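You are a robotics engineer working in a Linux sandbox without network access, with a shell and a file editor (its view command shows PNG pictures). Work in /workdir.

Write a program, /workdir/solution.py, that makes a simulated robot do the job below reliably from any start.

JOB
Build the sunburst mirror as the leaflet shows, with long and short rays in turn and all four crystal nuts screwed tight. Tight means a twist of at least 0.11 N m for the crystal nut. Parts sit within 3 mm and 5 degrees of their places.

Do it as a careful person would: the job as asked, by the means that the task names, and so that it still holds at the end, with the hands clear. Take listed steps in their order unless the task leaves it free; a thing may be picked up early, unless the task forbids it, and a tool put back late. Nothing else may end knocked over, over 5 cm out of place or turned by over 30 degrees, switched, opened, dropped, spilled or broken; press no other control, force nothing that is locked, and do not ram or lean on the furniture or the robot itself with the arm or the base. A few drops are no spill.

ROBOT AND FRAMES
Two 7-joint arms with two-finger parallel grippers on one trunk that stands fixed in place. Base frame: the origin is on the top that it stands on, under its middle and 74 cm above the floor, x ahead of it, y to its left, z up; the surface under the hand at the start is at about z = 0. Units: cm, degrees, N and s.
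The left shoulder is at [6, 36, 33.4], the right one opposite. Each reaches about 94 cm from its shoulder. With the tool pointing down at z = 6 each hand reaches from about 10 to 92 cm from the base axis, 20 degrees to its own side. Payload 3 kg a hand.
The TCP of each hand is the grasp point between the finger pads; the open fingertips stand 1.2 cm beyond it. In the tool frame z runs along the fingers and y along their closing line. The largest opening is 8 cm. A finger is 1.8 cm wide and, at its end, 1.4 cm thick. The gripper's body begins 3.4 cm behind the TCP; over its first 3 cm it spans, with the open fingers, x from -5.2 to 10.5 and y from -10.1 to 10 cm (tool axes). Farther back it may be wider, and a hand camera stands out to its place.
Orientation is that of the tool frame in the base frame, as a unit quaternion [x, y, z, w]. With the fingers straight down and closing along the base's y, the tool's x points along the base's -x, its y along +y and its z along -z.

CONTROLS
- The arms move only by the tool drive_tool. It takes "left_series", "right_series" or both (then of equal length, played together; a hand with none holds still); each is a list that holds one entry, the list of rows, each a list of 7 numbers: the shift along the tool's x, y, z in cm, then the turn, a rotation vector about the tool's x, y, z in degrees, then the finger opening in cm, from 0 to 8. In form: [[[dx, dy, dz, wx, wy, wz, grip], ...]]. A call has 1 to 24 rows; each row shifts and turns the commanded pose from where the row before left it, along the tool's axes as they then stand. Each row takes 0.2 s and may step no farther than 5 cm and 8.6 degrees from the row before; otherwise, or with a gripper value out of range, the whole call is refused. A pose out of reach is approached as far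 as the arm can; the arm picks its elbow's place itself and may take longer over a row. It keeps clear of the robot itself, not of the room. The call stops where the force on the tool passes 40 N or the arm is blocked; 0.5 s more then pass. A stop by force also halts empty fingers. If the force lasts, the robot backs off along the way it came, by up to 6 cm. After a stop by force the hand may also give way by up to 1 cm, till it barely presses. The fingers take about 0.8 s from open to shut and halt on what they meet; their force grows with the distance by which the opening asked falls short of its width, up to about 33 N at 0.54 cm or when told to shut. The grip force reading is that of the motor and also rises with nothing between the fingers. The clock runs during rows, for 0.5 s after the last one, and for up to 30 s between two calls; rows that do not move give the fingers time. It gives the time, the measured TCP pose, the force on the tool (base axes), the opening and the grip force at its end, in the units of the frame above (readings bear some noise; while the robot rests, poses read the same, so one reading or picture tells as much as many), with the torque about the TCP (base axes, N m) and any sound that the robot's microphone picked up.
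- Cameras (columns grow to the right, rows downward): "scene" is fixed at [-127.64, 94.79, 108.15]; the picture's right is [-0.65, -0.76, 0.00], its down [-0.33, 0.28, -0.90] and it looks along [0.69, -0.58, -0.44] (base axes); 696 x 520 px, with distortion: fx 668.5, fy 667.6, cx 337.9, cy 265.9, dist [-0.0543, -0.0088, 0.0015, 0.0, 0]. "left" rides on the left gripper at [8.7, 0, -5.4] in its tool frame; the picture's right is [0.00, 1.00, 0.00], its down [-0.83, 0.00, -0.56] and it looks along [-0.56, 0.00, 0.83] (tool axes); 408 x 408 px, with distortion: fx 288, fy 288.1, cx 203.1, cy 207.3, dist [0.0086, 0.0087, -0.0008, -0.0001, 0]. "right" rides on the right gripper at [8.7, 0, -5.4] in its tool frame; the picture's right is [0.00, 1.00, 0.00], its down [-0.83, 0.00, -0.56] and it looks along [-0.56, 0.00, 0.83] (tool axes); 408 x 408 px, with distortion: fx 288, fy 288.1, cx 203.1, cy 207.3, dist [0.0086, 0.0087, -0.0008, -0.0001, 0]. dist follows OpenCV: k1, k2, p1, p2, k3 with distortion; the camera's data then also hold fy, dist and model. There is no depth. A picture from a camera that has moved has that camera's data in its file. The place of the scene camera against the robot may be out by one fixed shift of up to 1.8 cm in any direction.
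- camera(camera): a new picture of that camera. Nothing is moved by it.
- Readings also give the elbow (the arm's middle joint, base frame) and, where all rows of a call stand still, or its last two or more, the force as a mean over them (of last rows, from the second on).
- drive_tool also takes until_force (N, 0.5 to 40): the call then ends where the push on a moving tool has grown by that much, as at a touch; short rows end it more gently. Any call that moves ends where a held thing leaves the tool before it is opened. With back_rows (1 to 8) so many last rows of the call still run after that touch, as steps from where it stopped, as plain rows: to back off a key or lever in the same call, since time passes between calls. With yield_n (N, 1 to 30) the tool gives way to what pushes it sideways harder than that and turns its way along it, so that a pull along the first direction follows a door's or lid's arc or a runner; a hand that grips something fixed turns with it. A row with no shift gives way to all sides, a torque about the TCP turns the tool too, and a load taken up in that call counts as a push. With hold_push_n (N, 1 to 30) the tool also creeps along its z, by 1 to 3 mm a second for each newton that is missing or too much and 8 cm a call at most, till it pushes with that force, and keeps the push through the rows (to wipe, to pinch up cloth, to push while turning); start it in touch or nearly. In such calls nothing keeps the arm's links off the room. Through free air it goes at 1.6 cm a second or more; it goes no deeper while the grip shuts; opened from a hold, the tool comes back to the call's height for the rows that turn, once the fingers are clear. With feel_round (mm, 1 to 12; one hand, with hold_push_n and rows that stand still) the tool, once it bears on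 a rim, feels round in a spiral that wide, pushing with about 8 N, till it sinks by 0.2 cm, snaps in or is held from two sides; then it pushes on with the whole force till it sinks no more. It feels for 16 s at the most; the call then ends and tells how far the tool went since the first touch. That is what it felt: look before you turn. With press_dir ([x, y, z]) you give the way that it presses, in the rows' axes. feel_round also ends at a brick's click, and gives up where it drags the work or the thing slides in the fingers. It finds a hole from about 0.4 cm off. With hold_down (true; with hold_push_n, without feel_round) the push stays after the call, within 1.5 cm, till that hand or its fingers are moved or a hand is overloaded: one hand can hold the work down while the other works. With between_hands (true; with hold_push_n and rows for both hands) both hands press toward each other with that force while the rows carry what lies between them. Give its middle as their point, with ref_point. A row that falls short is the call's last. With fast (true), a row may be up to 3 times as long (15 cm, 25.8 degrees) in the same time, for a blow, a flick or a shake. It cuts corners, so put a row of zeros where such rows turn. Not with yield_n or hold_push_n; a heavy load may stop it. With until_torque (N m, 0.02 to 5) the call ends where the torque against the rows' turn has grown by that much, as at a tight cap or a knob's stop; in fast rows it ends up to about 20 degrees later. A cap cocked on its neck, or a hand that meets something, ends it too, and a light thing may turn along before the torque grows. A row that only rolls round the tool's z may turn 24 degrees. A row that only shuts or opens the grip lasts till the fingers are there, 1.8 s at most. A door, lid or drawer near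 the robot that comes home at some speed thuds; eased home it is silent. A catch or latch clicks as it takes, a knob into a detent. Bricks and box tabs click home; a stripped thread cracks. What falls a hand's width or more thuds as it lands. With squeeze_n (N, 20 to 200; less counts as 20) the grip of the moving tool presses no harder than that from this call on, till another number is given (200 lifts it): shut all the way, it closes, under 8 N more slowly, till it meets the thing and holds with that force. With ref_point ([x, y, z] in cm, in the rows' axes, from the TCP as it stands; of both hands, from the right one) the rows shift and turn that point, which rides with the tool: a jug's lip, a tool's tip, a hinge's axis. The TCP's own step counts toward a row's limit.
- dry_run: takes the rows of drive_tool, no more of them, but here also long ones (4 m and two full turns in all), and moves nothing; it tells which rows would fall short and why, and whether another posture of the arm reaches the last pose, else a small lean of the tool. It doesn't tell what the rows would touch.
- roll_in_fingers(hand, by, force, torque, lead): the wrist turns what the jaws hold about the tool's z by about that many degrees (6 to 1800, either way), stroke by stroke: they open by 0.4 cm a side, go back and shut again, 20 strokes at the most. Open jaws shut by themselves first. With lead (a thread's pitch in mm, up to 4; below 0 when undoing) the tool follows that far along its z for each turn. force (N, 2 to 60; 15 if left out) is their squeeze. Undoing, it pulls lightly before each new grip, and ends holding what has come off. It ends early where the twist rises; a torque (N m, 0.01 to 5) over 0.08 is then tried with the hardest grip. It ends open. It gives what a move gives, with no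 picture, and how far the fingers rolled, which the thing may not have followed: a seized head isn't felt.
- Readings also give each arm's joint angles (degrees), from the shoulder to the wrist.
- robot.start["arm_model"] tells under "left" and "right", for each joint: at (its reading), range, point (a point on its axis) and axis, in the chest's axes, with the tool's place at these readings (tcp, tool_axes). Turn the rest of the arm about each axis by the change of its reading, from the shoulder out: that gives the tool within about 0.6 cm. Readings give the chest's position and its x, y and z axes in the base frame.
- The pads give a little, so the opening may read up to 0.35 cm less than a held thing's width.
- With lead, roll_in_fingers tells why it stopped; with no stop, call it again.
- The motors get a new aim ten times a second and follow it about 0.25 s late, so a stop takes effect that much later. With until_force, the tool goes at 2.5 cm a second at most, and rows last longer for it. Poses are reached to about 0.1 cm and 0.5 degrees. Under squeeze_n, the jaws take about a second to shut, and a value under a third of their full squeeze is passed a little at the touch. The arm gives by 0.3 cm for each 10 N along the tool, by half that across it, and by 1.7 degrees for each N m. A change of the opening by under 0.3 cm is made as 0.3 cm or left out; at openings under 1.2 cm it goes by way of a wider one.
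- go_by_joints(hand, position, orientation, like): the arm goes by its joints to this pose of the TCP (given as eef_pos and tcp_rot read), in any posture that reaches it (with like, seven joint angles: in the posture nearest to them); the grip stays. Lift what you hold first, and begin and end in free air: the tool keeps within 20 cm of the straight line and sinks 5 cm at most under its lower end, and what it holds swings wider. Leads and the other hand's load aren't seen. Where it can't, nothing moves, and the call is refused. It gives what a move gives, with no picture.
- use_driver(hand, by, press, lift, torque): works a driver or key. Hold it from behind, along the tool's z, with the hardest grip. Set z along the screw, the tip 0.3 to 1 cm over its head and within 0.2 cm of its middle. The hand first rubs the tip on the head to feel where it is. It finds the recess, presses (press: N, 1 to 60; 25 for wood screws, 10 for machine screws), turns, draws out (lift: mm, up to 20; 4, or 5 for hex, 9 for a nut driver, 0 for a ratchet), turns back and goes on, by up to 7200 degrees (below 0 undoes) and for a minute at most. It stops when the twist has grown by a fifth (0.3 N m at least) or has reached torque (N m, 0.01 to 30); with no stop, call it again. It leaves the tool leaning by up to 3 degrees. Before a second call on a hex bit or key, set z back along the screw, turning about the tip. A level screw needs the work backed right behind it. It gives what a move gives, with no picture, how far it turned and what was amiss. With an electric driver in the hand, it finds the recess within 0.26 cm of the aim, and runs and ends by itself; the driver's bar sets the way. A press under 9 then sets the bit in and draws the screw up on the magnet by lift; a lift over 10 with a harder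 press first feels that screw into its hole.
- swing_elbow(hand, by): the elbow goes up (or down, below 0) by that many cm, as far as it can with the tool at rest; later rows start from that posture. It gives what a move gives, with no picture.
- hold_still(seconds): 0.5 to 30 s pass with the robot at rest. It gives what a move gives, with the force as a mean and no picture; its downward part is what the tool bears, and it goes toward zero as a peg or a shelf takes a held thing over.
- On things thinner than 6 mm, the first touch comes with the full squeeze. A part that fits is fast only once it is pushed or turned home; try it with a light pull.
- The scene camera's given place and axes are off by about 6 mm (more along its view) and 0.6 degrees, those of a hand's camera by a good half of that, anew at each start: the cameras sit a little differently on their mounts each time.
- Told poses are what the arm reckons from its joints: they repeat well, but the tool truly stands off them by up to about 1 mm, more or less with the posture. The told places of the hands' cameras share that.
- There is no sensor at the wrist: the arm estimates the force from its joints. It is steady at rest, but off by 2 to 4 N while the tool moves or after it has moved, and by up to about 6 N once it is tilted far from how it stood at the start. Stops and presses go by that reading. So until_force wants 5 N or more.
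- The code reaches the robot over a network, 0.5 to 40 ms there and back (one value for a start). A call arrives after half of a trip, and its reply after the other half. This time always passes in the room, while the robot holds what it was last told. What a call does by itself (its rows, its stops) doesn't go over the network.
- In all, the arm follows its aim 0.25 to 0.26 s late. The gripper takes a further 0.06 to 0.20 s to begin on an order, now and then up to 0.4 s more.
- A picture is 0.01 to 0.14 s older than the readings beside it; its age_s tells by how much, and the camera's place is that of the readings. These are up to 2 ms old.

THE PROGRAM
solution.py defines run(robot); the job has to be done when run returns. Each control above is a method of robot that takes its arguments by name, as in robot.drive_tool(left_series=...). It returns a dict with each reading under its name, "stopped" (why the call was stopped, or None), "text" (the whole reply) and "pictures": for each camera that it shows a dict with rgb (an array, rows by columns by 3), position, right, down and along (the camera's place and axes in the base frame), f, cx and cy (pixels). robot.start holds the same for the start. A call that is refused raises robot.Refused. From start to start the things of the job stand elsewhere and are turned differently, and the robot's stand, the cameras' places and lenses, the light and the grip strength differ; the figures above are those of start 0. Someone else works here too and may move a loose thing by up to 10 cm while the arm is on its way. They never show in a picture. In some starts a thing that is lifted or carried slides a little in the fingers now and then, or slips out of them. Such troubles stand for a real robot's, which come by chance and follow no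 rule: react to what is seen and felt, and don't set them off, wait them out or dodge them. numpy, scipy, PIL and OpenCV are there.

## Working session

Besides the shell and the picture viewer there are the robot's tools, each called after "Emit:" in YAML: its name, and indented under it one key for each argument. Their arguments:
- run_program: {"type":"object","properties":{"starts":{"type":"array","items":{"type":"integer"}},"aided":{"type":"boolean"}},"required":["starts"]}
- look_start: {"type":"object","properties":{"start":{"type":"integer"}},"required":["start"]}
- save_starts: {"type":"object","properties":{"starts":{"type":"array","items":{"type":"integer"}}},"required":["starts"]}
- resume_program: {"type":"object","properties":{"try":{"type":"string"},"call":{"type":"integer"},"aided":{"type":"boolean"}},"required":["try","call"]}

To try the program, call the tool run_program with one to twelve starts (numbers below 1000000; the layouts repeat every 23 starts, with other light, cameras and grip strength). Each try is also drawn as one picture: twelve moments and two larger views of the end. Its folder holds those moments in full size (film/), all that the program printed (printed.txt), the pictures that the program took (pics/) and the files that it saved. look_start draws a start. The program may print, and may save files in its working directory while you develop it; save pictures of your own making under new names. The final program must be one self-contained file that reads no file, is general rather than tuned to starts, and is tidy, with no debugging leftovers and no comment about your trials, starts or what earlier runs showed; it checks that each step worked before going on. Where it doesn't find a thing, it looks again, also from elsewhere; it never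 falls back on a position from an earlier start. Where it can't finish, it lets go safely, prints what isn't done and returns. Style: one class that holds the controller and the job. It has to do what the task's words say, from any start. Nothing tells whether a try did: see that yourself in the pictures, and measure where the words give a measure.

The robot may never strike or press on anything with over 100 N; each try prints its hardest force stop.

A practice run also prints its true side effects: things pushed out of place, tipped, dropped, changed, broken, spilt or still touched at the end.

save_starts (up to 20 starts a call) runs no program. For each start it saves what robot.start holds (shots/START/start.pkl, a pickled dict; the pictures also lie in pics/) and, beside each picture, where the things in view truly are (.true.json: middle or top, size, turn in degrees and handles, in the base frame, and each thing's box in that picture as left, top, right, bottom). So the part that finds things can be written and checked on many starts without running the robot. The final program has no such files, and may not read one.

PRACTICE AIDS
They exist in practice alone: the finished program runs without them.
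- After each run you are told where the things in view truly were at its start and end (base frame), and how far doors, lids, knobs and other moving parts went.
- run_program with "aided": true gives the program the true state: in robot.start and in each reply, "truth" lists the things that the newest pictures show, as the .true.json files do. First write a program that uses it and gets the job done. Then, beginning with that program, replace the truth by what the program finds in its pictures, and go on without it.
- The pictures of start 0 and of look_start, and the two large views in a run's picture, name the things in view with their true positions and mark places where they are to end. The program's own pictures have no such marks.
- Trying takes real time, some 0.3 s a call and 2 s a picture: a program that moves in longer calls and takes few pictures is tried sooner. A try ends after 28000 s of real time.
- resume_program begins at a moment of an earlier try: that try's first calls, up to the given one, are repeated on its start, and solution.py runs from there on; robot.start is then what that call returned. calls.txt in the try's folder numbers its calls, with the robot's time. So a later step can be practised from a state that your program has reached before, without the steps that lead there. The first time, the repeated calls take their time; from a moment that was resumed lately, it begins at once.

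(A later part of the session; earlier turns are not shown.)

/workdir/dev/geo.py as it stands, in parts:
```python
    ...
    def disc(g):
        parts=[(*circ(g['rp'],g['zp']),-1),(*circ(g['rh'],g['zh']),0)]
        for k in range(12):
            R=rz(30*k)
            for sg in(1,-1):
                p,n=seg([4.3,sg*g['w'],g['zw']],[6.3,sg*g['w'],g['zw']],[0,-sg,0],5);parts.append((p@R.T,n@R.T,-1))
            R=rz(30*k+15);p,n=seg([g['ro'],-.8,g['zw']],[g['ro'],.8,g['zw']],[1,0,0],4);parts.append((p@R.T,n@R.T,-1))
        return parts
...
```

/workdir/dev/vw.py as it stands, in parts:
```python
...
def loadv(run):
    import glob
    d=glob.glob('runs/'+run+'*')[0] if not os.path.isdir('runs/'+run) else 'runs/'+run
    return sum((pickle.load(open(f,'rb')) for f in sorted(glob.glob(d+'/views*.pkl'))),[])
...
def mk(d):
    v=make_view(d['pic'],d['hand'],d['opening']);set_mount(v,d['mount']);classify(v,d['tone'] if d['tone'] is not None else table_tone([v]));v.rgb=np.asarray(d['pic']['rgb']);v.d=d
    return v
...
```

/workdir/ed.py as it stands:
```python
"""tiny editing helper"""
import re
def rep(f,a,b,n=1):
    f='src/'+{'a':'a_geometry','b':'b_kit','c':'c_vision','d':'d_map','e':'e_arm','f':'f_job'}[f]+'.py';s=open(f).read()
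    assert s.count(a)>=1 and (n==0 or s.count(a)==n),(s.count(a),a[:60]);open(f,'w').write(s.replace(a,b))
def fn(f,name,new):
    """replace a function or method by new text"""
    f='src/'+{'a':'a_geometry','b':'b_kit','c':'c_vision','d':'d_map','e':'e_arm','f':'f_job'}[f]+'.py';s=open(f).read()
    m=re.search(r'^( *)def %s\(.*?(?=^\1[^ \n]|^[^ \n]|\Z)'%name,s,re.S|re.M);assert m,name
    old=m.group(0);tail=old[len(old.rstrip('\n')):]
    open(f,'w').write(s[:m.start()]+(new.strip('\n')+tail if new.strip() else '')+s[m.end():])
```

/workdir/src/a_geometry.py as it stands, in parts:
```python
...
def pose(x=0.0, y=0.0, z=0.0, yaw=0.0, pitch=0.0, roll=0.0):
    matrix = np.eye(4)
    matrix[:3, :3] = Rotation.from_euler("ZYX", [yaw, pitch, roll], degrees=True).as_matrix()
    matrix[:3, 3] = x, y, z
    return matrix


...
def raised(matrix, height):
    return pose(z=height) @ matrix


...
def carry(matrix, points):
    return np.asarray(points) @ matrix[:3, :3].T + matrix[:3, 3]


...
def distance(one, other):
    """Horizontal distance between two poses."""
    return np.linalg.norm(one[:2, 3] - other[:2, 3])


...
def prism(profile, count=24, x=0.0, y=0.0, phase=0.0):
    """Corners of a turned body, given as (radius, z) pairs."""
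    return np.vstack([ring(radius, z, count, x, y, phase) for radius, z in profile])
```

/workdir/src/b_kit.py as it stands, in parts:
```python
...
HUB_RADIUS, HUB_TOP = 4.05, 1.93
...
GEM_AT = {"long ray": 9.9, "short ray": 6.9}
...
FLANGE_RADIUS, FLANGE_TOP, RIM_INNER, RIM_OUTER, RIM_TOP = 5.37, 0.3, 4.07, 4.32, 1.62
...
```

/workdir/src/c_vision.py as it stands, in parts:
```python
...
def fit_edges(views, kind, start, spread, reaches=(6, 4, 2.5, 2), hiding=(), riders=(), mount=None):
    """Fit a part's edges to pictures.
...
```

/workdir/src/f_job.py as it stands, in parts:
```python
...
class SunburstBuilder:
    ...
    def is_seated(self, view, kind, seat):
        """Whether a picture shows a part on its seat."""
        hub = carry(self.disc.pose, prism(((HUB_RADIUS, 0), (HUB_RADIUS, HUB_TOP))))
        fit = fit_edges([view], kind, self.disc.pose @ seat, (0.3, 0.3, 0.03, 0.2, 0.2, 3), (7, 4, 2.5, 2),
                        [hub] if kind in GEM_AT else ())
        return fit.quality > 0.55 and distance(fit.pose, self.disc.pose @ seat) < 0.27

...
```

View /workdir/v/a.png

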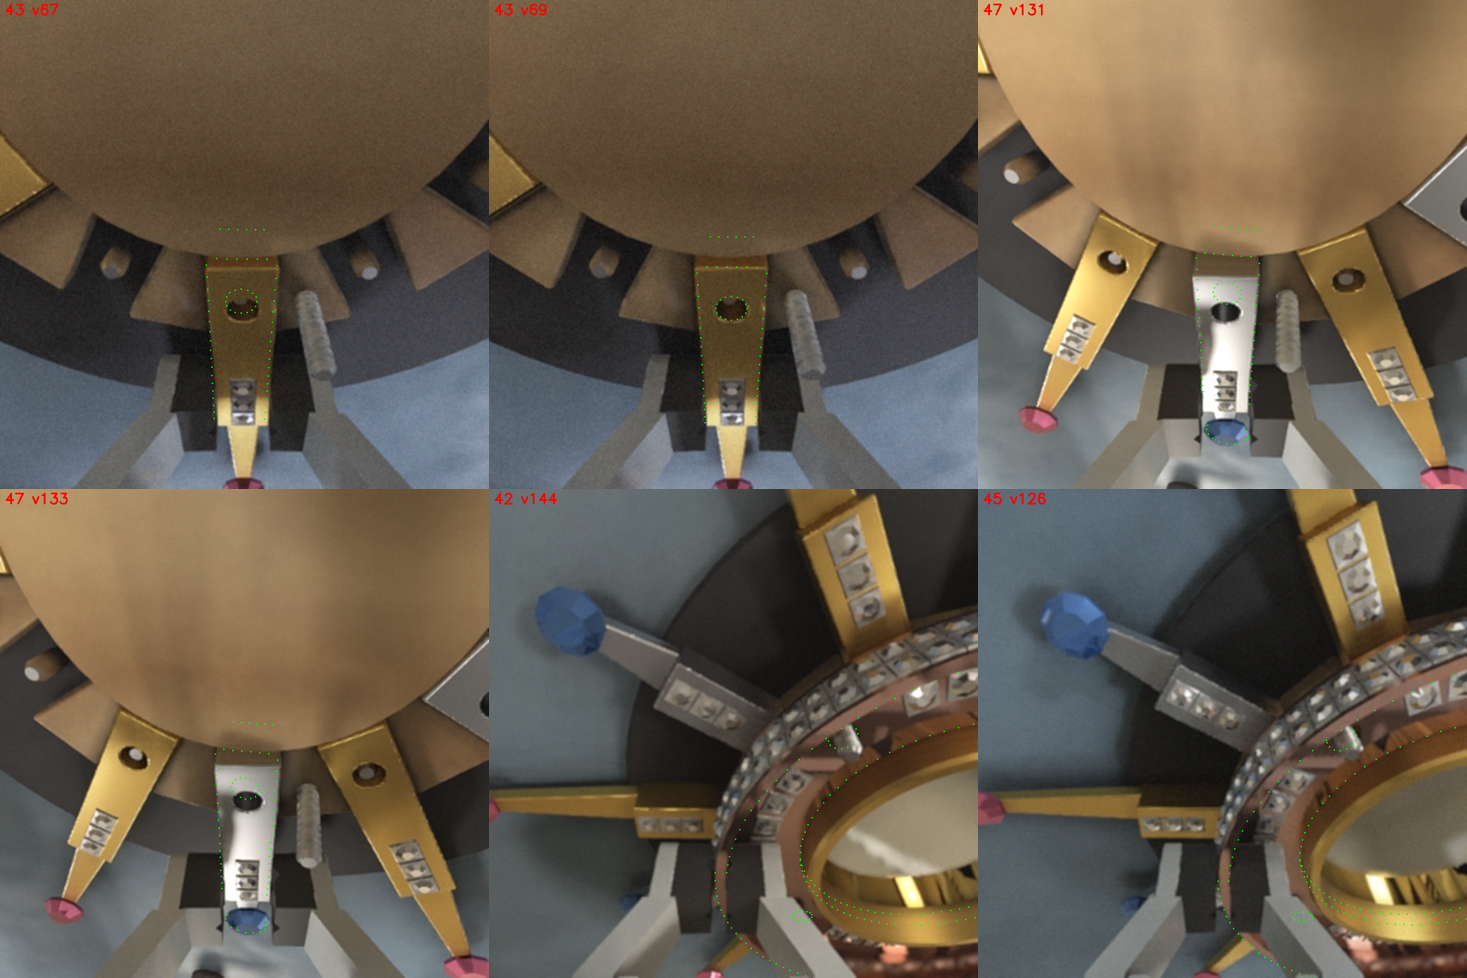

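```bash
cd /workdir && sed -n 1,176p src/b_kit.py
```

```text
# ----------------------------------------------------- the parts of the kit

PLATE_RADIUS, PLATE_TOP = 10.2, 0.59
HUB_RADIUS, HUB_TOP = 4.05, 1.93
SLOT_HALF_WIDTH, WEDGE_RADIUS, WEDGE_TOP = 0.773, 6.6, 1.34
PIN_CIRCLE = 5.3
STUD_CIRCLE, STUD_RADIUS, STUD_TOP = 5.7, 0.25, 3.48
STUD_ANGLES = (15, 105, 195, 285)
RAY_START, RAY_END, RAY_HALF_WIDTH, RAY_TOP, RAY_HOLE = -1.09, 4.39, 0.7, 1.2, 0.335
GEM_AT = {"long ray": 9.9, "short ray": 6.9}
GEM_COLOUR = {"long ray": "pink", "short ray": "blue"}
FLANGE_RADIUS, FLANGE_TOP, RIM_INNER, RIM_OUTER, RIM_TOP = 5.37, 0.3, 4.07, 4.32, 1.62
RIM_MIDDLE = (RIM_INNER + RIM_OUTER) / 2
BEZEL_INNER, BEZEL_FLOOR, BEZEL_HOLE, WALL_INNER, WALL_OUTER, WALL_TOP = 4.55, 0.4, 0.35, 6.8, 7.12, 1.58
HOLLOWS = {"mirror": (RIM_INNER, RIM_TOP - FLANGE_TOP), "bezel": (WALL_INNER, WALL_TOP - BEZEL_FLOOR)}
NUT_CONE = ((0.94, 0.0), (0.6, 1.2))
NUT_CRYSTAL = ((0.65, 1.2), (1.17, 1.68), (1.17, 2.5), (0.62, 3.1))
NUT_MIDDLE, NUT_FLAT, NUT_HOLE = 2.1, 1.08, 0.3
LAID_DOWN = pose(-NUT_MIDDLE, 0, NUT_FLAT, pitch=90) @ pose(yaw=22.5)    # a nut in the frame of a lying nut
THREAD_PITCH, THREAD_LENGTH = 0.08, 0.45
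KIT = {"long ray": 6, "short ray": 6, "mirror": 1, "bezel": 1, "nut": 4}
LEAFLET_WIDTH, LEAFLET_SLOPE, LEAFLET_TOP = 42.0, 1.9, 28.0


def new_part(kind, place, stray=False):
    """A stray part has fallen: it may lie tilted or on top of others.

    A nut that has toppled is a "lying nut". Its pose is kept level, and .tip says how far its cone points upward.
    """
    return SimpleNamespace(kind=kind, pose=place, stray=stray, rolled=0, tip=0)


def without(parts, *left_out):
    return [part for part in parts if not any(part is other for other in left_out)]


def stud_at(angle):
    return pose(yaw=angle) @ pose(x=STUD_CIRCLE)


def solids(kind):
    """Convex bodies, as corner lists, that together hold a part."""
    if kind in GEM_AT:
        gem = GEM_AT[kind]
        return [box((RAY_START, RAY_END), (-RAY_HALF_WIDTH, RAY_HALF_WIDTH), (0, RAY_TOP)),
                np.vstack([box([RAY_END], (-0.6, 0.6), (0, 0.6)), box([gem], (-0.3, 0.3), (0, 0.4))]),
                prism(((0.78, 0.4), (0.78, 0.8), (0.4, 1.1)), 8, x=gem)]
    if kind == "mirror":
        return [prism(((FLANGE_RADIUS, 0), (FLANGE_RADIUS, FLANGE_TOP), (RIM_OUTER, RIM_TOP)))]
    if kind == "bezel":
        return [prism(((WALL_OUTER + 0.1, 0), (WALL_OUTER + 0.1, WALL_TOP)), 36)]
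    if kind == "nut":
        return [prism(NUT_CONE, 16), prism(NUT_CRYSTAL, 8)]
    if kind == "lying nut":
        return [carry(LAID_DOWN, corners) for corners in solids("nut")]
    return [prism(((PLATE_RADIUS, 0), (PLATE_RADIUS, PLATE_TOP)), 36),
            prism(((WEDGE_RADIUS + 0.1, 0), (WEDGE_RADIUS + 0.1, HUB_TOP)))] + [
        carry(stud_at(angle), prism(((STUD_RADIUS, 0), (STUD_RADIUS, STUD_TOP)), 8)) for angle in STUD_ANGLES]


# An edge is an array of rows (point, tangent). The functions below give the
# edges of a part that show well from the point "eye", all in the part's frame.

def line_edge(start, end, count):
    start, end = np.array(start, float), np.array(end, float)
    points = start + (np.arange(count)[:, None] + 0.5) / count * (end - start)
    return np.hstack([points, np.tile(end - start, (count, 1))])


def round_edge(radius, z, count, x=0.0, y=0.0):
    """A circle that runs anticlockwise; a negative radius makes it run clockwise."""
    points = ring(abs(radius), z, count, x, y)
    return np.hstack([points, np.cross([0, 0, np.sign(radius)], points - [x, y, z])])


def brink(edge, eye):
    """That share of a level edge whose side face, to its right, is turned away from the eye."""
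    return edge[(np.cross(edge[:, 3:], [0, 0, 1]) * (eye - edge[:, :3])).sum(1) < 0]


def front(edge, eye):
    return edge[(np.cross(edge[:, 3:], [0, 0, 1]) * (eye - edge[:, :3])).sum(1) > 0]


def outline(corners, eye, spacing=0.25):
    """Silhouette of a convex body."""
    axes = np.linalg.svd((corners.mean(0) - eye)[None])[2]
    seen = (corners - eye) @ axes.T
    hull = corners[cv2.convexHull(np.float32(seen[:, 1:] / seen[:, :1]), returnPoints=False)[:, 0]]
    return np.vstack([line_edge(start, end, max(1, round(np.linalg.norm(end - start) / spacing)))
                      for start, end in zip(hull, np.roll(hull, -1, 0))])


def beside(edge, silhouette, eye):
    """That share of an edge which shows beside a silhouette."""
    sides = (edge[:, :3] - eye) @ np.cross(silhouette[:, :3] - eye, silhouette[:, 3:]).T
    return edge[(sides.min(1) < 0) & (sides.max(1) > 0)]


def moved(edge, place):
    return np.hstack([carry(place, edge[:, :3]), edge[:, 3:] @ place[:3, :3].T])


def disc_edges(eye):
    edges = [brink(round_edge(PLATE_RADIUS, PLATE_TOP, 120), eye), round_edge(HUB_RADIUS, HUB_TOP, 96)]
    wedge = np.vstack([line_edge([4.4, SLOT_HALF_WIDTH, WEDGE_TOP], [6.4, SLOT_HALF_WIDTH, WEDGE_TOP], 5),
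                       line_edge([6.4, -SLOT_HALF_WIDTH, WEDGE_TOP], [4.4, -SLOT_HALF_WIDTH, WEDGE_TOP], 5)])
    back = line_edge([WEDGE_RADIUS, -0.75, WEDGE_TOP], [WEDGE_RADIUS, 0.75, WEDGE_TOP], 4)
    slot = np.vstack([wedge, moved(back, pose(yaw=15))])
    return np.vstack(edges + [brink(moved(slot, pose(yaw=angle)), eye) for angle in range(0, 360, 30)])


def stud_edges(eye):
    profile = (STUD_RADIUS, STUD_TOP - 0.9), (STUD_RADIUS, STUD_TOP - 0.14), (STUD_RADIUS - 0.09, STUD_TOP)
    edge = outline(prism(profile, 12), eye, 0.12)
    return edge[edge[:, 2] > STUD_TOP - 0.85]


def ray_edges(kind, eye):
    half, top = RAY_HALF_WIDTH, RAY_TOP
    ends = [line_edge([RAY_START, half - 0.1, z], [RAY_START, 0.1 - half, z], 6) for z in (top, 0)]
    gem = round_edge(0.75, 0.7, 16, x=GEM_AT[kind])
    return np.vstack([line_edge([RAY_START, -half, top], [RAY_END, -half, top], 18),
                      line_edge([RAY_END, half, top], [RAY_START, half, top], 18),
                      ends[0], front(ends[1], eye), round_edge(-RAY_HOLE, top, 16),
                      gem[gem[:, 0] > GEM_AT[kind] - 0.4]])


def side_edges(eye):
    """A ray that lies on its side."""
    return outline(box((RAY_START, RAY_END), (-RAY_TOP / 2, RAY_TOP / 2), (0, 2 * RAY_HALF_WIDTH)), eye, 0.3)


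def mirror_edges(eye):
    flange = round_edge(FLANGE_RADIUS, FLANGE_TOP, 72)
    hidden = np.linalg.norm((flange[:, :3] + (eye - flange[:, :3]) * (RIM_TOP - FLANGE_TOP)
                             / (eye[2] - FLANGE_TOP))[:, :2], axis=1) < RIM_OUTER + 0.15
    return np.vstack([flange[~hidden], front(round_edge(FLANGE_RADIUS, 0.0, 72), eye),
                      brink(round_edge(RIM_OUTER, RIM_TOP, 72), eye),
                      brink(round_edge(-RIM_INNER, RIM_TOP, 72), eye)])


def bezel_edges(eye):
    floor = np.vstack([round_edge(-BEZEL_INNER, BEZEL_FLOOR, 90), front(round_edge(-BEZEL_INNER, 0.0, 90), eye)]
                      + [round_edge(-BEZEL_HOLE, BEZEL_FLOOR, 14, *stud_at(angle)[:2, 3]) for angle in STUD_ANGLES])
    rise = (WALL_TOP - floor[:, 2:3]) / (eye[2] - floor[:, 2:3])
    hidden = np.linalg.norm((floor[:, :3] + (eye - floor[:, :3]) * rise)[:, :2], axis=1) > WALL_INNER - 0.05
    return np.vstack([floor[~hidden], brink(round_edge(WALL_OUTER, WALL_TOP, 120), eye),
                      brink(round_edge(-WALL_INNER, WALL_TOP, 120), eye)])


def nut_edges(eye):
    cone, crystal = (outline(corners, eye, 0.2) for corners in solids("nut"))
    rise = (1.7 - cone[:, 2:3]) / (eye[2] - cone[:, 2:3])
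    hidden = np.linalg.norm((cone[:, :3] + (eye - cone[:, :3]) * rise)[:, :2], axis=1) < 1.2
    return np.vstack([cone[~hidden], crystal[crystal[:, 2] > 1.6]])


def lying_nut_edges(eye):
    eye = carry(np.linalg.inv(LAID_DOWN), eye)
    cone, crystal = (outline(corners, eye, 0.2) for corners in solids("nut"))
    if eye[2] > 0:
        edges = [beside(cone, crystal, eye), crystal[crystal[:, 2] > 1.5]]
    else:
        edges = [cone[(cone[:, 2] > 0) & (cone[:, 2] < 1.1)], beside(crystal, cone, eye),
                 round_edge(*NUT_CONE[0], 24), round_edge(NUT_HOLE, 0, 8)]
    return moved(np.vstack(edges), LAID_DOWN)


def edges_of(kind, eye):
    if kind in GEM_AT:
        return ray_edges(kind, eye)
    return {"disc": disc_edges, "stud": stud_edges, "ray on its side": side_edges, "mirror": mirror_edges,
            "bezel": bezel_edges, "nut": nut_edges, "lying nut": lying_nut_edges}[kind](eye)
```

```bash
cd /workdir && export OMP_NUM_THREADS=1 OPENBLAS_NUM_THREADS=1 && cat > dev/seatq.py <<'E'
__name__='x'
exec(open('dev/vw.py').read())
for run in sys.argv[1:]:
    V=loadv(run)
    for i,d in enumerate(V):
        for k,T,q,w in d['fits']:
            if w=='is_seated' and k=='bezel':
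                v=mk(d)
                base=raised(T,-HUB_TOP-FLANGE_TOP)
                hub=carry(base,prism(((HUB_RADIUS,0),(HUB_RADIUS,HUB_TOP))))
                rim=carry(base,prism(((RIM_OUTER,HUB_TOP),(RIM_OUTER,HUB_TOP+RIM_TOP))))
                o=[]
                for P_ in (T,raised(T,-1.35),T@pose(z=-.6,pitch=6),T@pose(z=-.6,roll=6),T@pose(yaw=12)):
                    f=fit_edges([v],k,P_,(0.3,0.3,0.03,0.2,0.2,3),(7,4,2.5,2),[rim])
                    o.append('%.2f/%.2f'%(f.quality,distance(f.pose,T)))
                print(run[-3:],i,'held' if d['held'] else 'free','%.2f'%q,f.count,*o)
E
timeout 550 python dev/seatq.py $(ls runs | grep ^045)
```

```text
236 131 held 0.62 36 0.80/0.01 0.48/0.08 0.58/0.04 0.47/0.15 0.86/0.01
236 132 free 0.57 93 0.73/0.00 0.41/0.07 0.50/0.19 0.43/0.05 0.75/0.00
237 124 held 0.65 33 0.78/0.00 0.47/0.06 0.64/0.06 0.55/0.02 0.76/0.00
237 125 free 0.73 97 0.86/0.00 0.40/0.09 0.45/0.17 0.56/0.11 0.72/0.00
238 128 held 0.72 31 0.90/0.01 0.46/0.07 0.49/0.10 0.53/0.07 0.74/0.01
238 129 free 0.77 86 0.87/0.00 0.53/0.09 0.51/0.10 0.49/0.12 0.88/0.00
239 129 held 0.58 35 0.73/0.00 0.39/0.15 0.41/0.03 0.74/0.12 0.71/0.00
239 130 free 0.74 94 0.86/0.00 0.45/0.06 0.55/0.10 0.57/0.14 0.78/0.00
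240 125 held 0.65 36 0.81/0.01 0.56/0.06 0.50/0.05 0.46/0.13 0.83/0.00
240 126 free 0.72 95 0.81/0.01 0.37/0.04 0.42/0.18 0.51/0.03 0.79/0.01
241 134 held 0.63 32 0.73/0.01 0.49/0.02 0.76/0.08 0.57/0.05 0.81/0.00
241 135 free 0.74 103 0.92/0.01 0.38/0.08 0.54/0.09 0.63/0.16 0.82/0.00
242 144 held 0.50 36 0.69/0.01 0.48/0.07 0.50/0.08 0.42/0.14 0.72/0.01
242 146 held 0.55 36 0.77/0.01 0.44/0.05 0.47/0.04 0.41/0.12 0.75/0.01
242 152 held 0.58 37 0.78/0.00 0.37/0.11 0.34/0.03 0.29/0.01 0.73/0.00
242 153 free 0.72 95 0.81/0.00 0.27/0.03 0.45/0.10 0.40/0.05 0.76/0.01
243 129 held 0.64 33 0.73/0.00 0.42/0.10 0.71/0.12 0.32/0.03 0.73/0.01
243 130 free 0.76 83 0.83/0.01 0.49/0.06 0.49/0.18 0.49/0.01 0.83/0.00
244 124 held 0.63 38 0.84/0.01 0.52/0.09 0.54/0.02 0.55/0.02 0.74/0.00
244 125 free 0.67 107 0.84/0.00 0.38/0.13 0.64/0.22 0.54/0.16 0.78/0.01
245 124 held 0.52 35 0.84/0.01 0.46/0.06 0.50/0.03 0.51/0.09 0.83/0.01
245 126 held 0.51 35 0.74/0.01 0.52/0.11 0.37/0.05 0.46/0.10 0.80/0.01
245 133 held 0.62 34 0.79/0.00 0.54/0.12 0.49/0.03 0.45/0.02 0.76/0.00
245 134 free 0.70 102 0.83/0.00 0.36/0.06 0.45/0.12 0.54/0.12 0.75/0.00
246 138 held 0.61 31 0.87/0.01 0.64/0.07 0.40/0.03 0.34/0.06 0.84/0.00
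246 139 free 0.61 89 0.75/0.00 0.49/0.08 0.45/0.21 0.48/0.08 0.81/0.00
247 162 held 0.64 31 0.90/0.00 0.43/0.07 0.35/0.01 0.32/0.17 0.84/0.00
247 163 free 0.63 92 0.86/0.00 0.49/0.02 0.42/0.09 0.46/0.10 0.78/0.00
```

```bash
cd /workdir && cat > /tmp/e.py <<'E'
import sys; sys.path.insert(0,'.')
from ed import *
fn('f','is_seated','''    def is_seated(self, view, kind, seat):
        """Whether a picture shows a part on its seat. The hub hides some of a ray, the mirror some of the bezel."""
        hub, rim = ((HUB_RADIUS, 0), (HUB_RADIUS, HUB_TOP)), ((RIM_OUTER, HUB_TOP), (RIM_OUTER, HUB_TOP + RIM_TOP))
        hiding = [hub] if kind in GEM_AT else [rim] if kind == "bezel" else []
        fit = fit_edges([view], kind, self.disc.pose @ seat, (0.3, 0.3, 0.03, 0.2, 0.2, 3), (7, 4, 2.5, 2),
                        [carry(self.disc.pose, prism(profile)) for profile in hiding])
        return fit.quality > 0.55 and distance(fit.pose, self.disc.pose @ seat) < 0.27
''')
E
python /tmp/e.py && grep -n -A12 "def is_seated" src/f_job.py && awk 'length>120{print FILENAME":"FNR": "length}' src/*.py && cat src/a_geometry.py src/d_map.py src/e_arm.py
```

```text
1174:    def is_seated(self, view, kind, seat):
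1175-        """Whether a picture shows a part on its seat. The hub hides some of a ray, the mirror some of the bezel."""
1176-        hub, rim = ((HUB_RADIUS, 0), (HUB_RADIUS, HUB_TOP)), ((RIM_OUTER, HUB_TOP), (RIM_OUTER, HUB_TOP + RIM_TOP))
1177-        hiding = [hub] if kind in GEM_AT else [rim] if kind == "bezel" else []
1178-        fit = fit_edges([view], kind, self.disc.pose @ seat, (0.3, 0.3, 0.03, 0.2, 0.2, 3), (7, 4, 2.5, 2),
1179-                        [carry(self.disc.pose, prism(profile)) for profile in hiding])
1180-        return fit.quality > 0.55 and distance(fit.pose, self.disc.pose @ seat) < 0.27
1181-
1182-    def check_seated(self, part):
1183-        view = self.look()
1184-        if not (self.track_disc(view) and self.is_seated(view, part.kind, part.seat)):
1185-            self.inspect([part])
1186-
src/c_vision.py:198: 126
src/c_vision.py:402: 122
src/d_map.py:96: 123
src/e_arm.py:57: 121
src/e_arm.py:74: 123
src/f_job.py:288: 121
src/f_job.py:556: 122
src/f_job.py:575: 124
src/f_job.py:708: 125
src/f_job.py:812: 127
src/f_job.py:887: 121
src/f_job.py:972: 124
src/f_job.py:1034: 122
src/f_job.py:1188: 121
"""Build the sunburst mirror with one arm and its hand camera.

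The arm nearest to the backing disc does the work. It calibrates its camera on
the disc, surveys the table, slides the disc to a spot where the whole sunburst
is within reach, and then follows the leaflet: long rays, short rays, mirror,
bezel, nuts. Every part is looked at before it is taken, in the hand, and after
it has been put in.

Lengths are in cm and angles in degrees. Poses are 4 x 4 matrices. The "hand
frame" has its origin at the TCP, z up the fingers, y along their closing line
and x pointing away from the camera.
"""
import functools
import itertools
from types import SimpleNamespace

import cv2
import numpy as np
from scipy import ndimage
from scipy.spatial import KDTree
from scipy.spatial.transform import Rotation

# ------------------------------------------------------------------ geometry

HAND_TO_TOOL = np.diag([-1.0, 1.0, -1.0, 1.0])


def pose(x=0.0, y=0.0, z=0.0, yaw=0.0, pitch=0.0, roll=0.0):
    matrix = np.eye(4)
    matrix[:3, :3] = Rotation.from_euler("ZYX", [yaw, pitch, roll], degrees=True).as_matrix()
    matrix[:3, 3] = x, y, z
    return matrix


def nudge(step):
    """Pose from a shift and a rotation vector."""
    matrix = np.eye(4)
    matrix[:3, :3] = cv2.Rodrigues(np.radians(np.asarray(step[3:6], float)))[0]
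    matrix[:3, 3] = step[:3]
    return matrix


def offset(start, end):
    """Shift and rotation vector that lead from one pose to another, in the first one's axes."""
    matrix = np.linalg.solve(start, end)
    return np.r_[matrix[:3, 3], Rotation.from_matrix(matrix[:3, :3]).as_rotvec(degrees=True)]


def raised(matrix, height):
    return pose(z=height) @ matrix


def levelled(matrix, z=0.0):
    return pose(*matrix[:2, 3], z, yaw_of(matrix))


def carry(matrix, points):
    return np.asarray(points) @ matrix[:3, :3].T + matrix[:3, 3]


def yaw_of(matrix):
    return np.degrees(np.arctan2(matrix[1, 0], matrix[0, 0]))


def tilt_of(matrix):
    return np.degrees(np.arccos(np.clip(matrix[2, 2], -1, 1)))


def distance(one, other):
    """Horizontal distance between two poses."""
    return np.linalg.norm(one[:2, 3] - other[:2, 3])


def is_near(one, other, length, angle):
    step = offset(one, other)
    return np.linalg.norm(step[:3]) <= length and np.linalg.norm(step[3:]) <= angle


def wrap(angle, period=360.0):
    return (angle + period / 2) % period - period / 2


def ring(radius, z, count=24, x=0.0, y=0.0, phase=0.0):
    angles = np.radians(phase + np.arange(count) * 360 / count)
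    return np.stack([x + radius * np.cos(angles), y + radius * np.sin(angles), np.full(count, z)], 1)


def box(xs, ys, zs):
    return np.array(list(itertools.product(xs, ys, zs)), float)


def prism(profile, count=24, x=0.0, y=0.0, phase=0.0):
    """Corners of a turned body, given as (radius, z) pairs."""
    return np.vstack([ring(radius, z, count, x, y, phase) for radius, z in profile])


# ---------------------------------------------------------------- the height map

CELL, TALL = 0.25, 99.0
MAP_CORNER, MAP_SHAPE = np.array([-25.0, -130.0]), (460, 1040)


def map_points(z=0.0):
    rows, columns = np.indices(MAP_SHAPE)
    return np.stack([MAP_CORNER[0] + rows * CELL, MAP_CORNER[1] + columns * CELL, np.full(MAP_SHAPE, z)], -1)


def map_cells(points):
    cells = np.clip(np.round((np.asarray(points)[..., :2] - MAP_CORNER) / CELL), 0, np.array(MAP_SHAPE) - 1)
    return cells[..., 0].astype(int), cells[..., 1].astype(int)


def carve_heights(views, parts):
    """Upper bounds on the height of everything but the parts: space is free where the table shows through it.

    Glare hides the colours, so it passes for the table only far from anything unknown.
    """
    masks = []
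    for view in views:
        known = covered(view, placed_solids(parts), 6)
        unknown = cv2.medianBlur(np.uint8((view.maps["filled"] > 0.5) & view.clear & ~known), 5)
        glare = (view.image.min(2) > 235) & (cv2.distanceTransform(1 - unknown, cv2.DIST_L2, 5) < 45)
        free = cv2.medianBlur(np.uint8(((view.maps["table"] > 0.3) & ~glare | known) & view.clear), 5)
        _, labels, stats, _ = cv2.connectedComponentsWithStats(free)
        masks.append((free > 0) & (stats[labels, cv2.CC_STAT_AREA] > 2500))
    heights = np.full(MAP_SHAPE, TALL)
    for z in (0, 1, 2, 3, 4, 5, 6, 8, 10, 12, 14, 17, 20):
        unproven = heights == TALL
        points = map_points(z)[unproven]
        free = np.any([sample(mask, project(view, points)) > 0.9 for view, mask in zip(views, masks)], 0)
        heights[unproven] = np.where(free, z, TALL)
    heights = cv2.morphologyEx(heights, cv2.MORPH_OPEN, np.ones((3, 3), np.uint8))
    for leaflet in find_leaflets(heights):
        heights = lean_leaflet(heights, leaflet)
    return heights


def with_robot(heights, worker, idler):
    """Draw in the robot's mast, which looks like the table, and the bases of its arms, the idle one with a margin."""
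    x, y, _ = map_points().transpose(2, 0, 1)
    for base, radius in ((worker.base, 8.25), (idler.base, 9.3)):
        away = np.hypot(x - base[0, 3], y - base[1, 3])
        heights = np.where((away < 11) & (x > base[0, 3] - 2), np.minimum(heights, 2), heights)
        heights[away < radius] = 14
        heights[away < 6] = TALL
    heights[np.hypot(np.maximum(x, 0), y) < 5.5] = 10
    heights[np.hypot(np.maximum(x + 2, 0), y) < 3] = TALL
    return heights


def find_leaflets(heights):
    """Poses of the middles of the leaflets' feet: straight edges of their width with bare table before them."""
    taken, half = np.float32(heights > 0), LEAFLET_WIDTH / 2
    span = np.linspace(1 - half, half - 1, 21)
    behind, before = box((0.8, 2.0, 5.0), span, [0]), box((-0.8, -1.6), span, [0])
    beside = box((1.0, 2.0), (-half - 0.8, half + 0.8), [0])
    border = map_points()[cv2.morphologyEx(taken, cv2.MORPH_GRADIENT, np.ones((2, 2))) > 0]
    border = border[(border[:, 0] > 30) & (border[:, 0] < 65)]
    candidates = []
    for yaw in range(-30, 31, 2):
        inside, ahead, aside = (taken[map_cells(border[:, None] + carry(pose(yaw=yaw), points))].mean(1)
                                for points in (behind, before, beside))
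        score = inside - ahead - 0.05 * aside
        candidates += [(score[index], yaw, border[index]) for index in np.flatnonzero(score > 0.88)]
    leaflets = []
    for _, yaw, middle in sorted(candidates, key=lambda candidate: -candidate[0]):
        foot = pose(*middle, yaw)
        if all(distance(foot, other) > half for other in leaflets):
            edge = carry(np.linalg.inv(foot), border)
            edge = edge[(abs(edge[:, 0]) < 1.2) & (abs(edge[:, 1]) < half - 3)]
            slope, depth = np.polyfit(edge[:, 1], edge[:, 0], 1)
            leaflets.append(foot @ pose(x=depth - CELL / 2, yaw=-np.degrees(slope)))
    return leaflets


def lean_leaflet(heights, leaflet):
    """A leaflet leans back, which leaves room above its foot that no view from the front can prove."""
    depth, side, _ = carry(np.linalg.inv(leaflet), map_points()).transpose(2, 0, 1)
    beyond = np.where((depth > -1) & (depth < 22) & (heights > 0), abs(side) - LEAFLET_WIDTH / 2, np.inf)
    leant = np.where(beyond < 2, np.clip(depth * LEAFLET_SLOPE + 0.8, 0, LEAFLET_TOP), heights)
    return np.where((beyond >= 2) & (beyond < 5), cv2.morphologyEx(leant, cv2.MORPH_OPEN, np.ones((7, 7))), leant)


def heights_of(parts, hollow=False):
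    """A map of some parts. Mirror and bezel are solid in it, unless their hollows are asked for."""
    heights = np.zeros(MAP_SHAPE)
    for part in parts:
        for corners in placed_solids([part]):
            cells = np.int32(np.stack(map_cells(corners)[::-1], 1))
            left, top, width, height = cv2.boundingRect(cells)
            tops = cv2.fillConvexPoly(np.zeros((height, width)), cv2.convexHull(cells - cells.min(0)), corners[:, 2].max())
            if hollow and part.kind in HOLLOWS:
                radius, depth = HOLLOWS[part.kind]
                cv2.circle(tops, (width // 2, height // 2), int(radius / CELL) - 1, tops.max() - depth, -1)
            window = heights[top:top + height, left:left + width]
            np.maximum(window, tops, out=window)
    return heights


def grown(heights, margin):
    return cv2.dilate(heights, disk(margin / CELL))


def room_around(taken):
    """For each cell of the map, the distance to the nearest one that is taken."""
    return cv2.distanceTransform(np.uint8(~taken), cv2.DIST_L2, 5) * CELL


# ------------------------------------------------------------------- the arm

WRIST_STRETCH = 17.0    # how much farther than its last joint the hand turns when the elbow helps
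FLIPPED = 80.0    # beyond this turn of the forearm, the wrist has flipped over
WRIST, BULGE = prism(((9, 17), (9, 28)), 12), prism(((3, -4.5), (4.5, 0)), 8)
ROBOT_FRONT = 20.0    # all of the robot's own body stands behind this x


def arm_model(start, side):
    model, chest = start["arm_model"][side], pose(*start["chest position"])
    chest[:3, :3] = np.array(start["chest axes"]).T
    axes = np.array(model["axis"]) @ chest[:3, :3].T
    axes /= np.linalg.norm(axes, axis=1, keepdims=True)
    tool = pose(*model["tcp"])
    tool[:3, :3] = np.array(model["tool_axes"]).T
    points = carry(chest, model["point"])
    return SimpleNamespace(at=np.array(model["at"]), limits=np.array(model["range"]), points=points, axes=axes,
                           hand=chest @ tool @ HAND_TO_TOOL, base=pose(*points[0, :2]), sense=np.sign(axes[0, 2]))


def forward(arm, joints):
    """The hand's pose and the joints' points and axes."""
    turn, shift, points, axes = np.eye(3), np.zeros(3), [], []
    for point, axis, angle in zip(arm.points, arm.axes, np.radians(joints - arm.at)):
        points.append(turn @ point + shift)
        axes.append(turn @ axis)
        turn = turn @ cv2.Rodrigues(axis * angle)[0]
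        shift = points[-1] - turn @ point
    hand = np.eye(4)
    hand[:3, :3], hand[:3, 3] = turn @ arm.hand[:3, :3], turn @ arm.hand[:3, 3] + shift
    return hand, np.array(points), np.array(axes)


def polar(arm, hand):
    """A hand's pose as (radius, bearing, z, yaw against the bearing, pitch, roll) about the arm's base."""
    x, y, z = hand[:3, 3] - arm.base[:3, 3]
    yaw, pitch, roll = Rotation.from_matrix(hand[:3, :3]).as_euler("ZYX", degrees=True)
    bearing, middle = np.degrees(np.arctan2(y, x)), -arm.sense * arm.limits[6].mean()
    return np.array([np.hypot(x, y), bearing, z, middle + wrap(yaw - bearing - middle), pitch, roll])


def from_polar(arm, radius, bearing, z, yaw=0.0, pitch=0.0, roll=0.0):
    return arm.base @ pose(yaw=bearing) @ pose(radius, 0, z, yaw, pitch, roll)


def solve_joints(arm, hand):
    """Joint angles with the elbow upright that bring the hand to a pose, or None."""
    radius, bearing, _, yaw, _, _ = polar(arm, hand)
    joints = np.array([arm.sense * bearing, radius - 20, 0, np.clip(200 - 1.5 * radius, 60, 165), 0, 35,
                       -arm.sense * yaw])
    for _ in range(25):
        reached, points, axes = forward(arm, joints)
        miss = np.r_[hand[:3, 3] - reached[:3, 3], 20 * cv2.Rodrigues(hand[:3, :3] @ reached[:3, :3].T)[0][:, 0]]
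        if np.linalg.norm(miss) < 0.02:
            slack = np.array([-3, -3, 0, -4, -3, -3, WRIST_STRETCH + 1])
            return joints if (abs(joints - arm.limits.mean(1)) <= np.ptp(arm.limits, axis=1) / 2 + slack).all() else None
        slopes = np.vstack([np.cross(axes, reached[:3, 3] - points).T, 20 * axes.T]) * [1, 1, 0, 1, 1, 1, 1]
        step = np.degrees(slopes.T @ np.linalg.solve(slopes @ slopes.T + 0.5 * np.eye(6), miss))
        joints = joints + step * min(1, 25 / abs(step).max())
    return None


def is_handy(arm, hand):
    """Whether the hand can take a pose without the wrist flipping over."""
    joints = solve_joints(arm, hand)
    return joints is not None and abs(joints[4]) < FLIPPED - 5


def unwinding_paths(arm, joints, hand):
    """Paths on which the shoulder lifts the hand, and all joints then turn evenly to a plain posture."""
    error, bearing = np.linalg.solve(forward(arm, joints)[0], hand), polar(arm, hand)[1]
    for z, lift, aside, radius in itertools.product((10, 18, 33), (5, 15, 30), (0, -20, 20), (45, 38, 55)):
        stops = joints, joints - lift * np.eye(7)[1], solve_joints(arm, from_polar(arm, radius, bearing + aside, z, 0, 25))
        if stops[-1] is not None:
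            yield [forward(arm, angles)[0] @ error for start, end in zip(stops, stops[1:])
                   for angles in np.linspace(start, end, int(abs(end - start).max()) + 2)[1:]]


def hand_points(opening):
    """Points on the outside of the hand."""
    fingers = box((-0.9, 0, 0.9), opening / 2 + np.array([0, 0.7, 1.4]), [-1.2])
    shanks = box((-1.0, 1.0), [opening / 2 + 2.6], [2.5])
    return np.vstack([fingers, fingers * [1, -1, 1], shanks, shanks * [1, -1, 1],
                      box((-3.0, 0, 3.0), np.linspace(-10, 10, 11), (3.5, 9.5)),
                      box((-10.5, -8.5, -6.5), (-2.2, 0, 2.2), (3.5, 8.5)), box([5.2], (-2.2, 0, 2.2), (3.9, 8.5)),
                      ring(5.5, 13, 8)])


def wrist_points(arm, hand):
    """Points in space around the wrist, which stands off from the hand toward the arm's base."""
    outward = (hand[:3, 3] - arm.base[:3, 3]) * [1, 1, 0]
    return carry(hand, WRIST) - 3 * outward / np.linalg.norm(outward)


def forearm_points(arm, joints):
    """Points on the forearm's end, which bulges out beside the wrist and goes round it as the elbow swings."""
    hand, points, axes = forward(arm, joints)
    middle = carry(np.linalg.inv(hand), points[5] + 9 * arm.sense * axes[5])
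    return np.vstack([carry(hand @ pose(yaw=swung), middle + BULGE) for swung in (-28, -14, 0, 14, 28)])


def underside(kind):
    """Points on the bottom of a part."""
    if kind in GEM_AT:
        return box(np.linspace(RAY_START, GEM_AT[kind] + 0.8, 12), (-0.7, 0.7), [0])
    radius = max(abs(corners[:, 0]).max() for corners in solids(kind))
    return np.vstack([ring(radius, 0, 8 + 4 * round(radius)), ring(radius / 2, 0, 12)])


def footprint(part):
    return carry(part.pose, underside(part.kind))


def runs_into(points, part, margin):
    """Whether some of the points come within a margin of a part that lies on the table."""
    low = points[points[:, 2] < max(corners[:, 2].max() for corners in solids(part.kind)) + 0.3]
    return len(low) > 0 and KDTree(footprint(part)[:, :2]).query(low[:, :2])[0].min() < margin


def straight(start, end, step=1.0):
    """Poses along a straight move, without its start."""
    change = offset(start, end)
    count = int(max(np.linalg.norm(change[:3]) / step, np.linalg.norm(change[3:]) / (4 * step))) + 1
    return [start @ nudge(change * (index + 1) / count) for index in range(count)]


def through(*stops, step=1.0):
    """Poses along straight moves through stops, without the first."""
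    return [place for start, end in zip(stops, stops[1:]) for place in straight(start, end, step)]


def swing(arm, stops):
    """Poses along a move round the arm's base through polar stops, without its start."""
    path = []
    for start, end in zip(stops, stops[1:]):
        size = abs(end - start) * [1, max(start[0], end[0]) / 57, 1, 0.3, 0.3, 0.3]
        if size.max() > 1e-6:
            path += [from_polar(arm, *stop) for stop in np.linspace(start, end, int(np.linalg.norm(size)) + 2)[1:]]
    return path
```

```bash
cd /workdir && sed -n 330,512p src/c_vision.py
```

```text
        first = reaches[:2] if kind == "nut" else (0.35 * scale + 1, 3)
        place = fit_edges([view], kind, place, (1, 1, height_spread, 0.01, 0.01, 0.01), first, hiding).pose
    if kind == "bezel":
        place = orient_bezel(view, place)
    elif kind in TURN_PERIOD:
        turns = [place @ pose(yaw=angle) for angle in np.linspace(0, TURN_PERIOD[kind], 15, endpoint=False)]
        place = best_match(view, kind, turns, hidden)
    return fit_edges([view], kind, place, (1, 1, height_spread, 0.01, 0.01, 8), reaches, hiding)


def calibrate(views, place, mount):
    """Fit the camera's mount error and the disc's pose to pictures of the bare disc, taking in one at a time."""
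    for count in range(1, len(views) + 1):
        fit = fit_edges(views[:count], "disc", levelled(place), (1, 1, 0.01, 0.01, 0.01, 8), (10, 7, 5, 3, 2, 2),
                        mount=mount)
        place, mount = fit.pose, fit.mount
    return fit


def presence(view, part, others=()):
    """How well a part's shape stands out from the table: 1 at best; None where the view can't tell."""
    bodies = placed_solids([part])
    scale = pixels_per_cm(view, part.pose)
    inside = covered(view, bodies)
    around = covered(view, bodies, round(0.8 * scale) + 1) & ~covered(view, bodies, round(0.2 * scale) + 1)
    if part.kind == "bezel":
        hole = covered(view, [carry(part.pose, ring(BEZEL_INNER - 0.2, 0.3))])
        inside &= ~hole
        around |= hole & covered(view, [carry(part.pose, ring(WALL_INNER - 0.2, WALL_TOP))])
    visible = view.clear & ~covered(view, placed_solids(others), 2)
    framed = min(in_frame(view, project(view, points), 2).mean() for points in (np.vstack(bodies), footprint(part)))
    if framed < 0.8 or (inside & visible).sum() < 0.7 * inside.sum() or (around & visible).sum() < 20:
        return None
    return view.maps["filled"][inside & visible].mean() - view.maps["solid"][around & visible].mean()


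def find_parts(views, kind, others=()):
    """Parts of one kind that lie on the table and agree with all the views."""
    sightings = []
    hiding = placed_solids(others)
    for view in views:
        rough = find_rays(view, kind) if kind in GEM_AT else find_round(view, kind, covered(view, hiding, 1))
        for place in rough:
            if (presence(view, new_part(kind, place), others) or 0) > 0.4:
                fit = fit_rough(view, kind, place, hiding)
                part = new_part(kind, levelled(fit.pose))
                part.quality, part.score = fit.quality, presence(view, part, others) or 0
                sightings.append(part)
    found = []
    for part in sorted(sightings, key=lambda part: -part.quality - part.score):
        if part.quality > 0.5 and all(distance(part.pose, other.pose) > 1.4 for other in found):
            scores = [score for score in (presence(view, part, others) for view in views) if score is not None]
            part.score = np.mean(scores) if scores else 0
            if part.score > 0.6:
                found.append(part)
    return found


# A stray part is spotted by a round landmark on it, and then turned about that:
# (the part's shape, the landmark's middle, its radius, the step of the yaw, the pitches to try).
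LANDMARKS = {"mirror": [("mirror", (0, 0, FLANGE_TOP), FLANGE_RADIUS, 360, [0])],
             "bezel": [("bezel", (0, 0, WALL_TOP), WALL_OUTER, 2, [0])],
             "nut": [("lying nut", (0, 0, NUT_FLAT), NUT_FLAT, 15, (-40, -20, 0, 20, 40, 60, 90)),
                     ("lying nut", (-NUT_MIDDLE, 0, NUT_FLAT), NUT_FLAT, 15, (40, 60, 90)),
                     ("nut", (0, 0, NUT_MIDDLE), NUT_FLAT, 15, [0])],
             **{kind: [(kind, (gem, 0, 0.7), 0.75, 2, range(-12, 25, 6))] for kind, gem in GEM_AT.items()}}


def roundness(view, grid, radius, cell, hidden):
    """For each cell of a grid, how well the picture's edges follow a circle around it."""
    pixels = project(view, grid)
    down, across = np.gradient(sample(view.image, pixels), axis=(0, 1))
    edges = ((down + 1j * across) ** 2).sum(2) * (sample(view.clear & ~hidden, pixels) > 0.99) * in_frame(view, pixels, 3)
    edges /= abs(edges) + 8
    kernel, bearing = ring_kernel(radius - 0.15, radius + 0.15, cell)
    return weighted(edges.real, kernel * np.cos(2 * bearing)) + weighted(edges.imag, kernel * np.sin(2 * bearing))


def find_landmarks(views, kind, middle, others):
    """Points in space around a spot at which the views agree on a landmark that belongs to no known part."""
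    _, (*_, lowest), radius, *_ = LANDMARKS[kind][0]
    cell, heights = 0.125, lowest + np.arange(0, 4.5, 0.35)
    steps = np.arange(-20, 20, cell)
    grid = carry(levelled(middle), box(steps, steps, [0])).reshape(len(steps), len(steps), 3)
    alike = (kind, *GEM_AT) if kind == "nut" else kind
    known = [placed_solids([part])[-1] for part in others if part.kind.endswith(alike)]
    scores = np.zeros((len(heights), *grid.shape[:2]))
    for view in views:
        hidden = covered(view, known, 3)
        for score, z in zip(scores, heights):
            if kind in GEM_AT:
                colour = colour_at(view, GEM_COLOUR[kind], grid + [0, 0, z], hidden)
                score += ring_share(colour, 0, radius, cell) - ring_share(colour, 1.2, 1.7, cell) - 0.003 * z
            else:
                pale = ring_share(colour_at(view, "pale", grid + [0, 0, z]), 0, radius, cell) if kind == "nut" else 1
                score += ramp(pale, -0.2, 0.6) * roundness(view, grid + [0, 0, z], radius, cell, hidden) - 0.003 * z
    return [grid[index] + [0, 0, heights[scores[:, index[0], index[1]].argmax()]]
            for index in peaks(scores.max(0), 0.07 * len(views), 12)]


def nut_colours(views, part):
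    """1 if a nut's crystal is pale and its cone is of copper, where they show without glare; 0 if not at all."""
    pale, warm = [], []
    for view in views:
        cone, crystal = (covered(view, [corners]) & view.clear for corners in placed_solids([part]))
        pale += list(view.maps["pale"][crystal & ~cone])
        warm += list(view.maps["warm"][cone & ~crystal & (view.image.max(2) < 225)])
    return ramp(sum(pale) / (len(pale) + 1), 0.25, 0.55) * ramp((sum(warm) + 80) / (len(warm) + 80), 0.1, 0.35)


def fit_stray(views, kind, start):
    """Fit a part that may be tilted and lie on others. A ray may also be on its side."""
    tipped = (2, 5) if kind in GEM_AT else {"nut": (2, 2), "lying nut": (2, 8)}.get(kind, (6, 6))
    reaches = [max(1.5, length * pixels_per_cm(views[0], start)) for length in (0.5, 0.3, 0.15, 0.08)]
    fit = max((fit_edges(views, shape, start, (0.5, 0.5, 0.3, *tipped, 8), reaches)
               for shape in [kind] + ["ray on its side"] * (kind in GEM_AT)), key=lambda fit: fit.quality)
    if kind.endswith("nut"):
        fit.quality *= nut_colours(views, new_part(kind, fit.pose))
    return fit


def take_pose(part, place):
    """Give a part the pose that was fitted to it."""
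    if part.kind == "lying nut":
        part.tip = np.degrees(np.arctan2(-place[2, 0], place[2, 2]))
        x, y, z = carry(place, [0, 0, NUT_FLAT])
        place = pose(x, y, max(z - NUT_FLAT, 0), yaw_of(place @ pose(pitch=-part.tip)))
    part.pose = place


def stray_at(views, kind, point):
    """The part of a kind that fits best around a landmark. Of near equals, the least tilted is taken."""
    options = []
    for name, middle, _, step, pitches in LANDMARKS[kind]:
        for pitch in pitches:
            starts = [pose(*point, yaw, pitch) @ pose(*np.negative(middle))
                      for yaw in range(0, TURN_PERIOD.get(name, 360), step)]
            if carry(starts[0], solids(name)[0])[:, 2].min() > -0.8:
                starts.sort(key=lambda place: -sum(edge_score(view, name, place) for view in views))
                fits = [fit_stray(views, name, start) for start in starts[:1 if pitch else 3]]
                options += [(fit.count * (fit.quality - 0.6 - tilt_of(fit.pose) / 1000), name, fit) for fit in fits]
    _, name, fit = max(options, key=lambda option: option[0])
    part = new_part(name, None, stray=True)
    take_pose(part, fit.pose)
    part.quality = fit.quality - (kind == "nut") * 8 / (fit.count + 1)
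    return part


def roll_of(view, ray):
    """0 if a ray's gem faces up. If not, the side of the ray to which it has to be rolled: 1 or -1."""
    along = np.linspace(-1.5, 1.5, 25) + GEM_AT[ray.kind]
    right, middle, left = (share(colour_at(view, GEM_COLOUR[ray.kind], carry(ray.pose, box(along, [y], [0.8]))))
                           for y in (-0.35, 0, 0.35))
    return 0 if min(right, middle, left) > 0.15 else 1 if right > left else -1


def orient_bare_disc(views, place):
    """Of the twelve turns that fit the disc's slots, the one that also fits its studs."""
    turns = [place @ pose(yaw=angle) for angle in range(0, 360, 30)]
    return max(turns, key=lambda turned: sum(stud_feet(view, turned) for view in views))


def stud_feet(view, place):
    """How little of the wedges' brass shows where the studs should stand."""
    feet = carry(place, ring(STUD_CIRCLE, WEDGE_TOP + 0.2, 4, phase=STUD_ANGLES[0]))
    return np.median(sample(view.tones[..., 0], project(view, feet)))


def orient_disc(view, place, fitted):
    """Sharpen a rough pose of the disc. Its rays give the turn; of equal turns, the least is taken."""
    rays = [part for part in fitted if part.kind in GEM_AT]
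    if not rays:
        return orient_bare_disc([view], levelled(fit_rough(view, "disc", place).pose))
    middle = [carry(place, prism(((WALL_OUTER + 0.5, 0), (WALL_OUTER + 0.5, STUD_TOP))))]
    place = fit_edges([view], "disc", place, (1, 1, 0.01, 0.01, 0.01, 0.01), (8, 5, 3), middle).pose
    scores = {}
    for angle in range(-180, 180):
        turned = place @ pose(yaw=angle)
        gems = [share(colour_at(view, GEM_COLOUR[ray.kind],
                                carry(turned @ ray.seat, ring(0.65, 0.8, 8, x=GEM_AT[ray.kind])))) for ray in rays]
        scores[angle] = np.mean(gems) - abs(angle) / 600 + (stud_feet(view, turned) if len(rays) == len(fitted) else 0)
    return levelled(place @ pose(yaw=max(scores, key=scores.get)))
```

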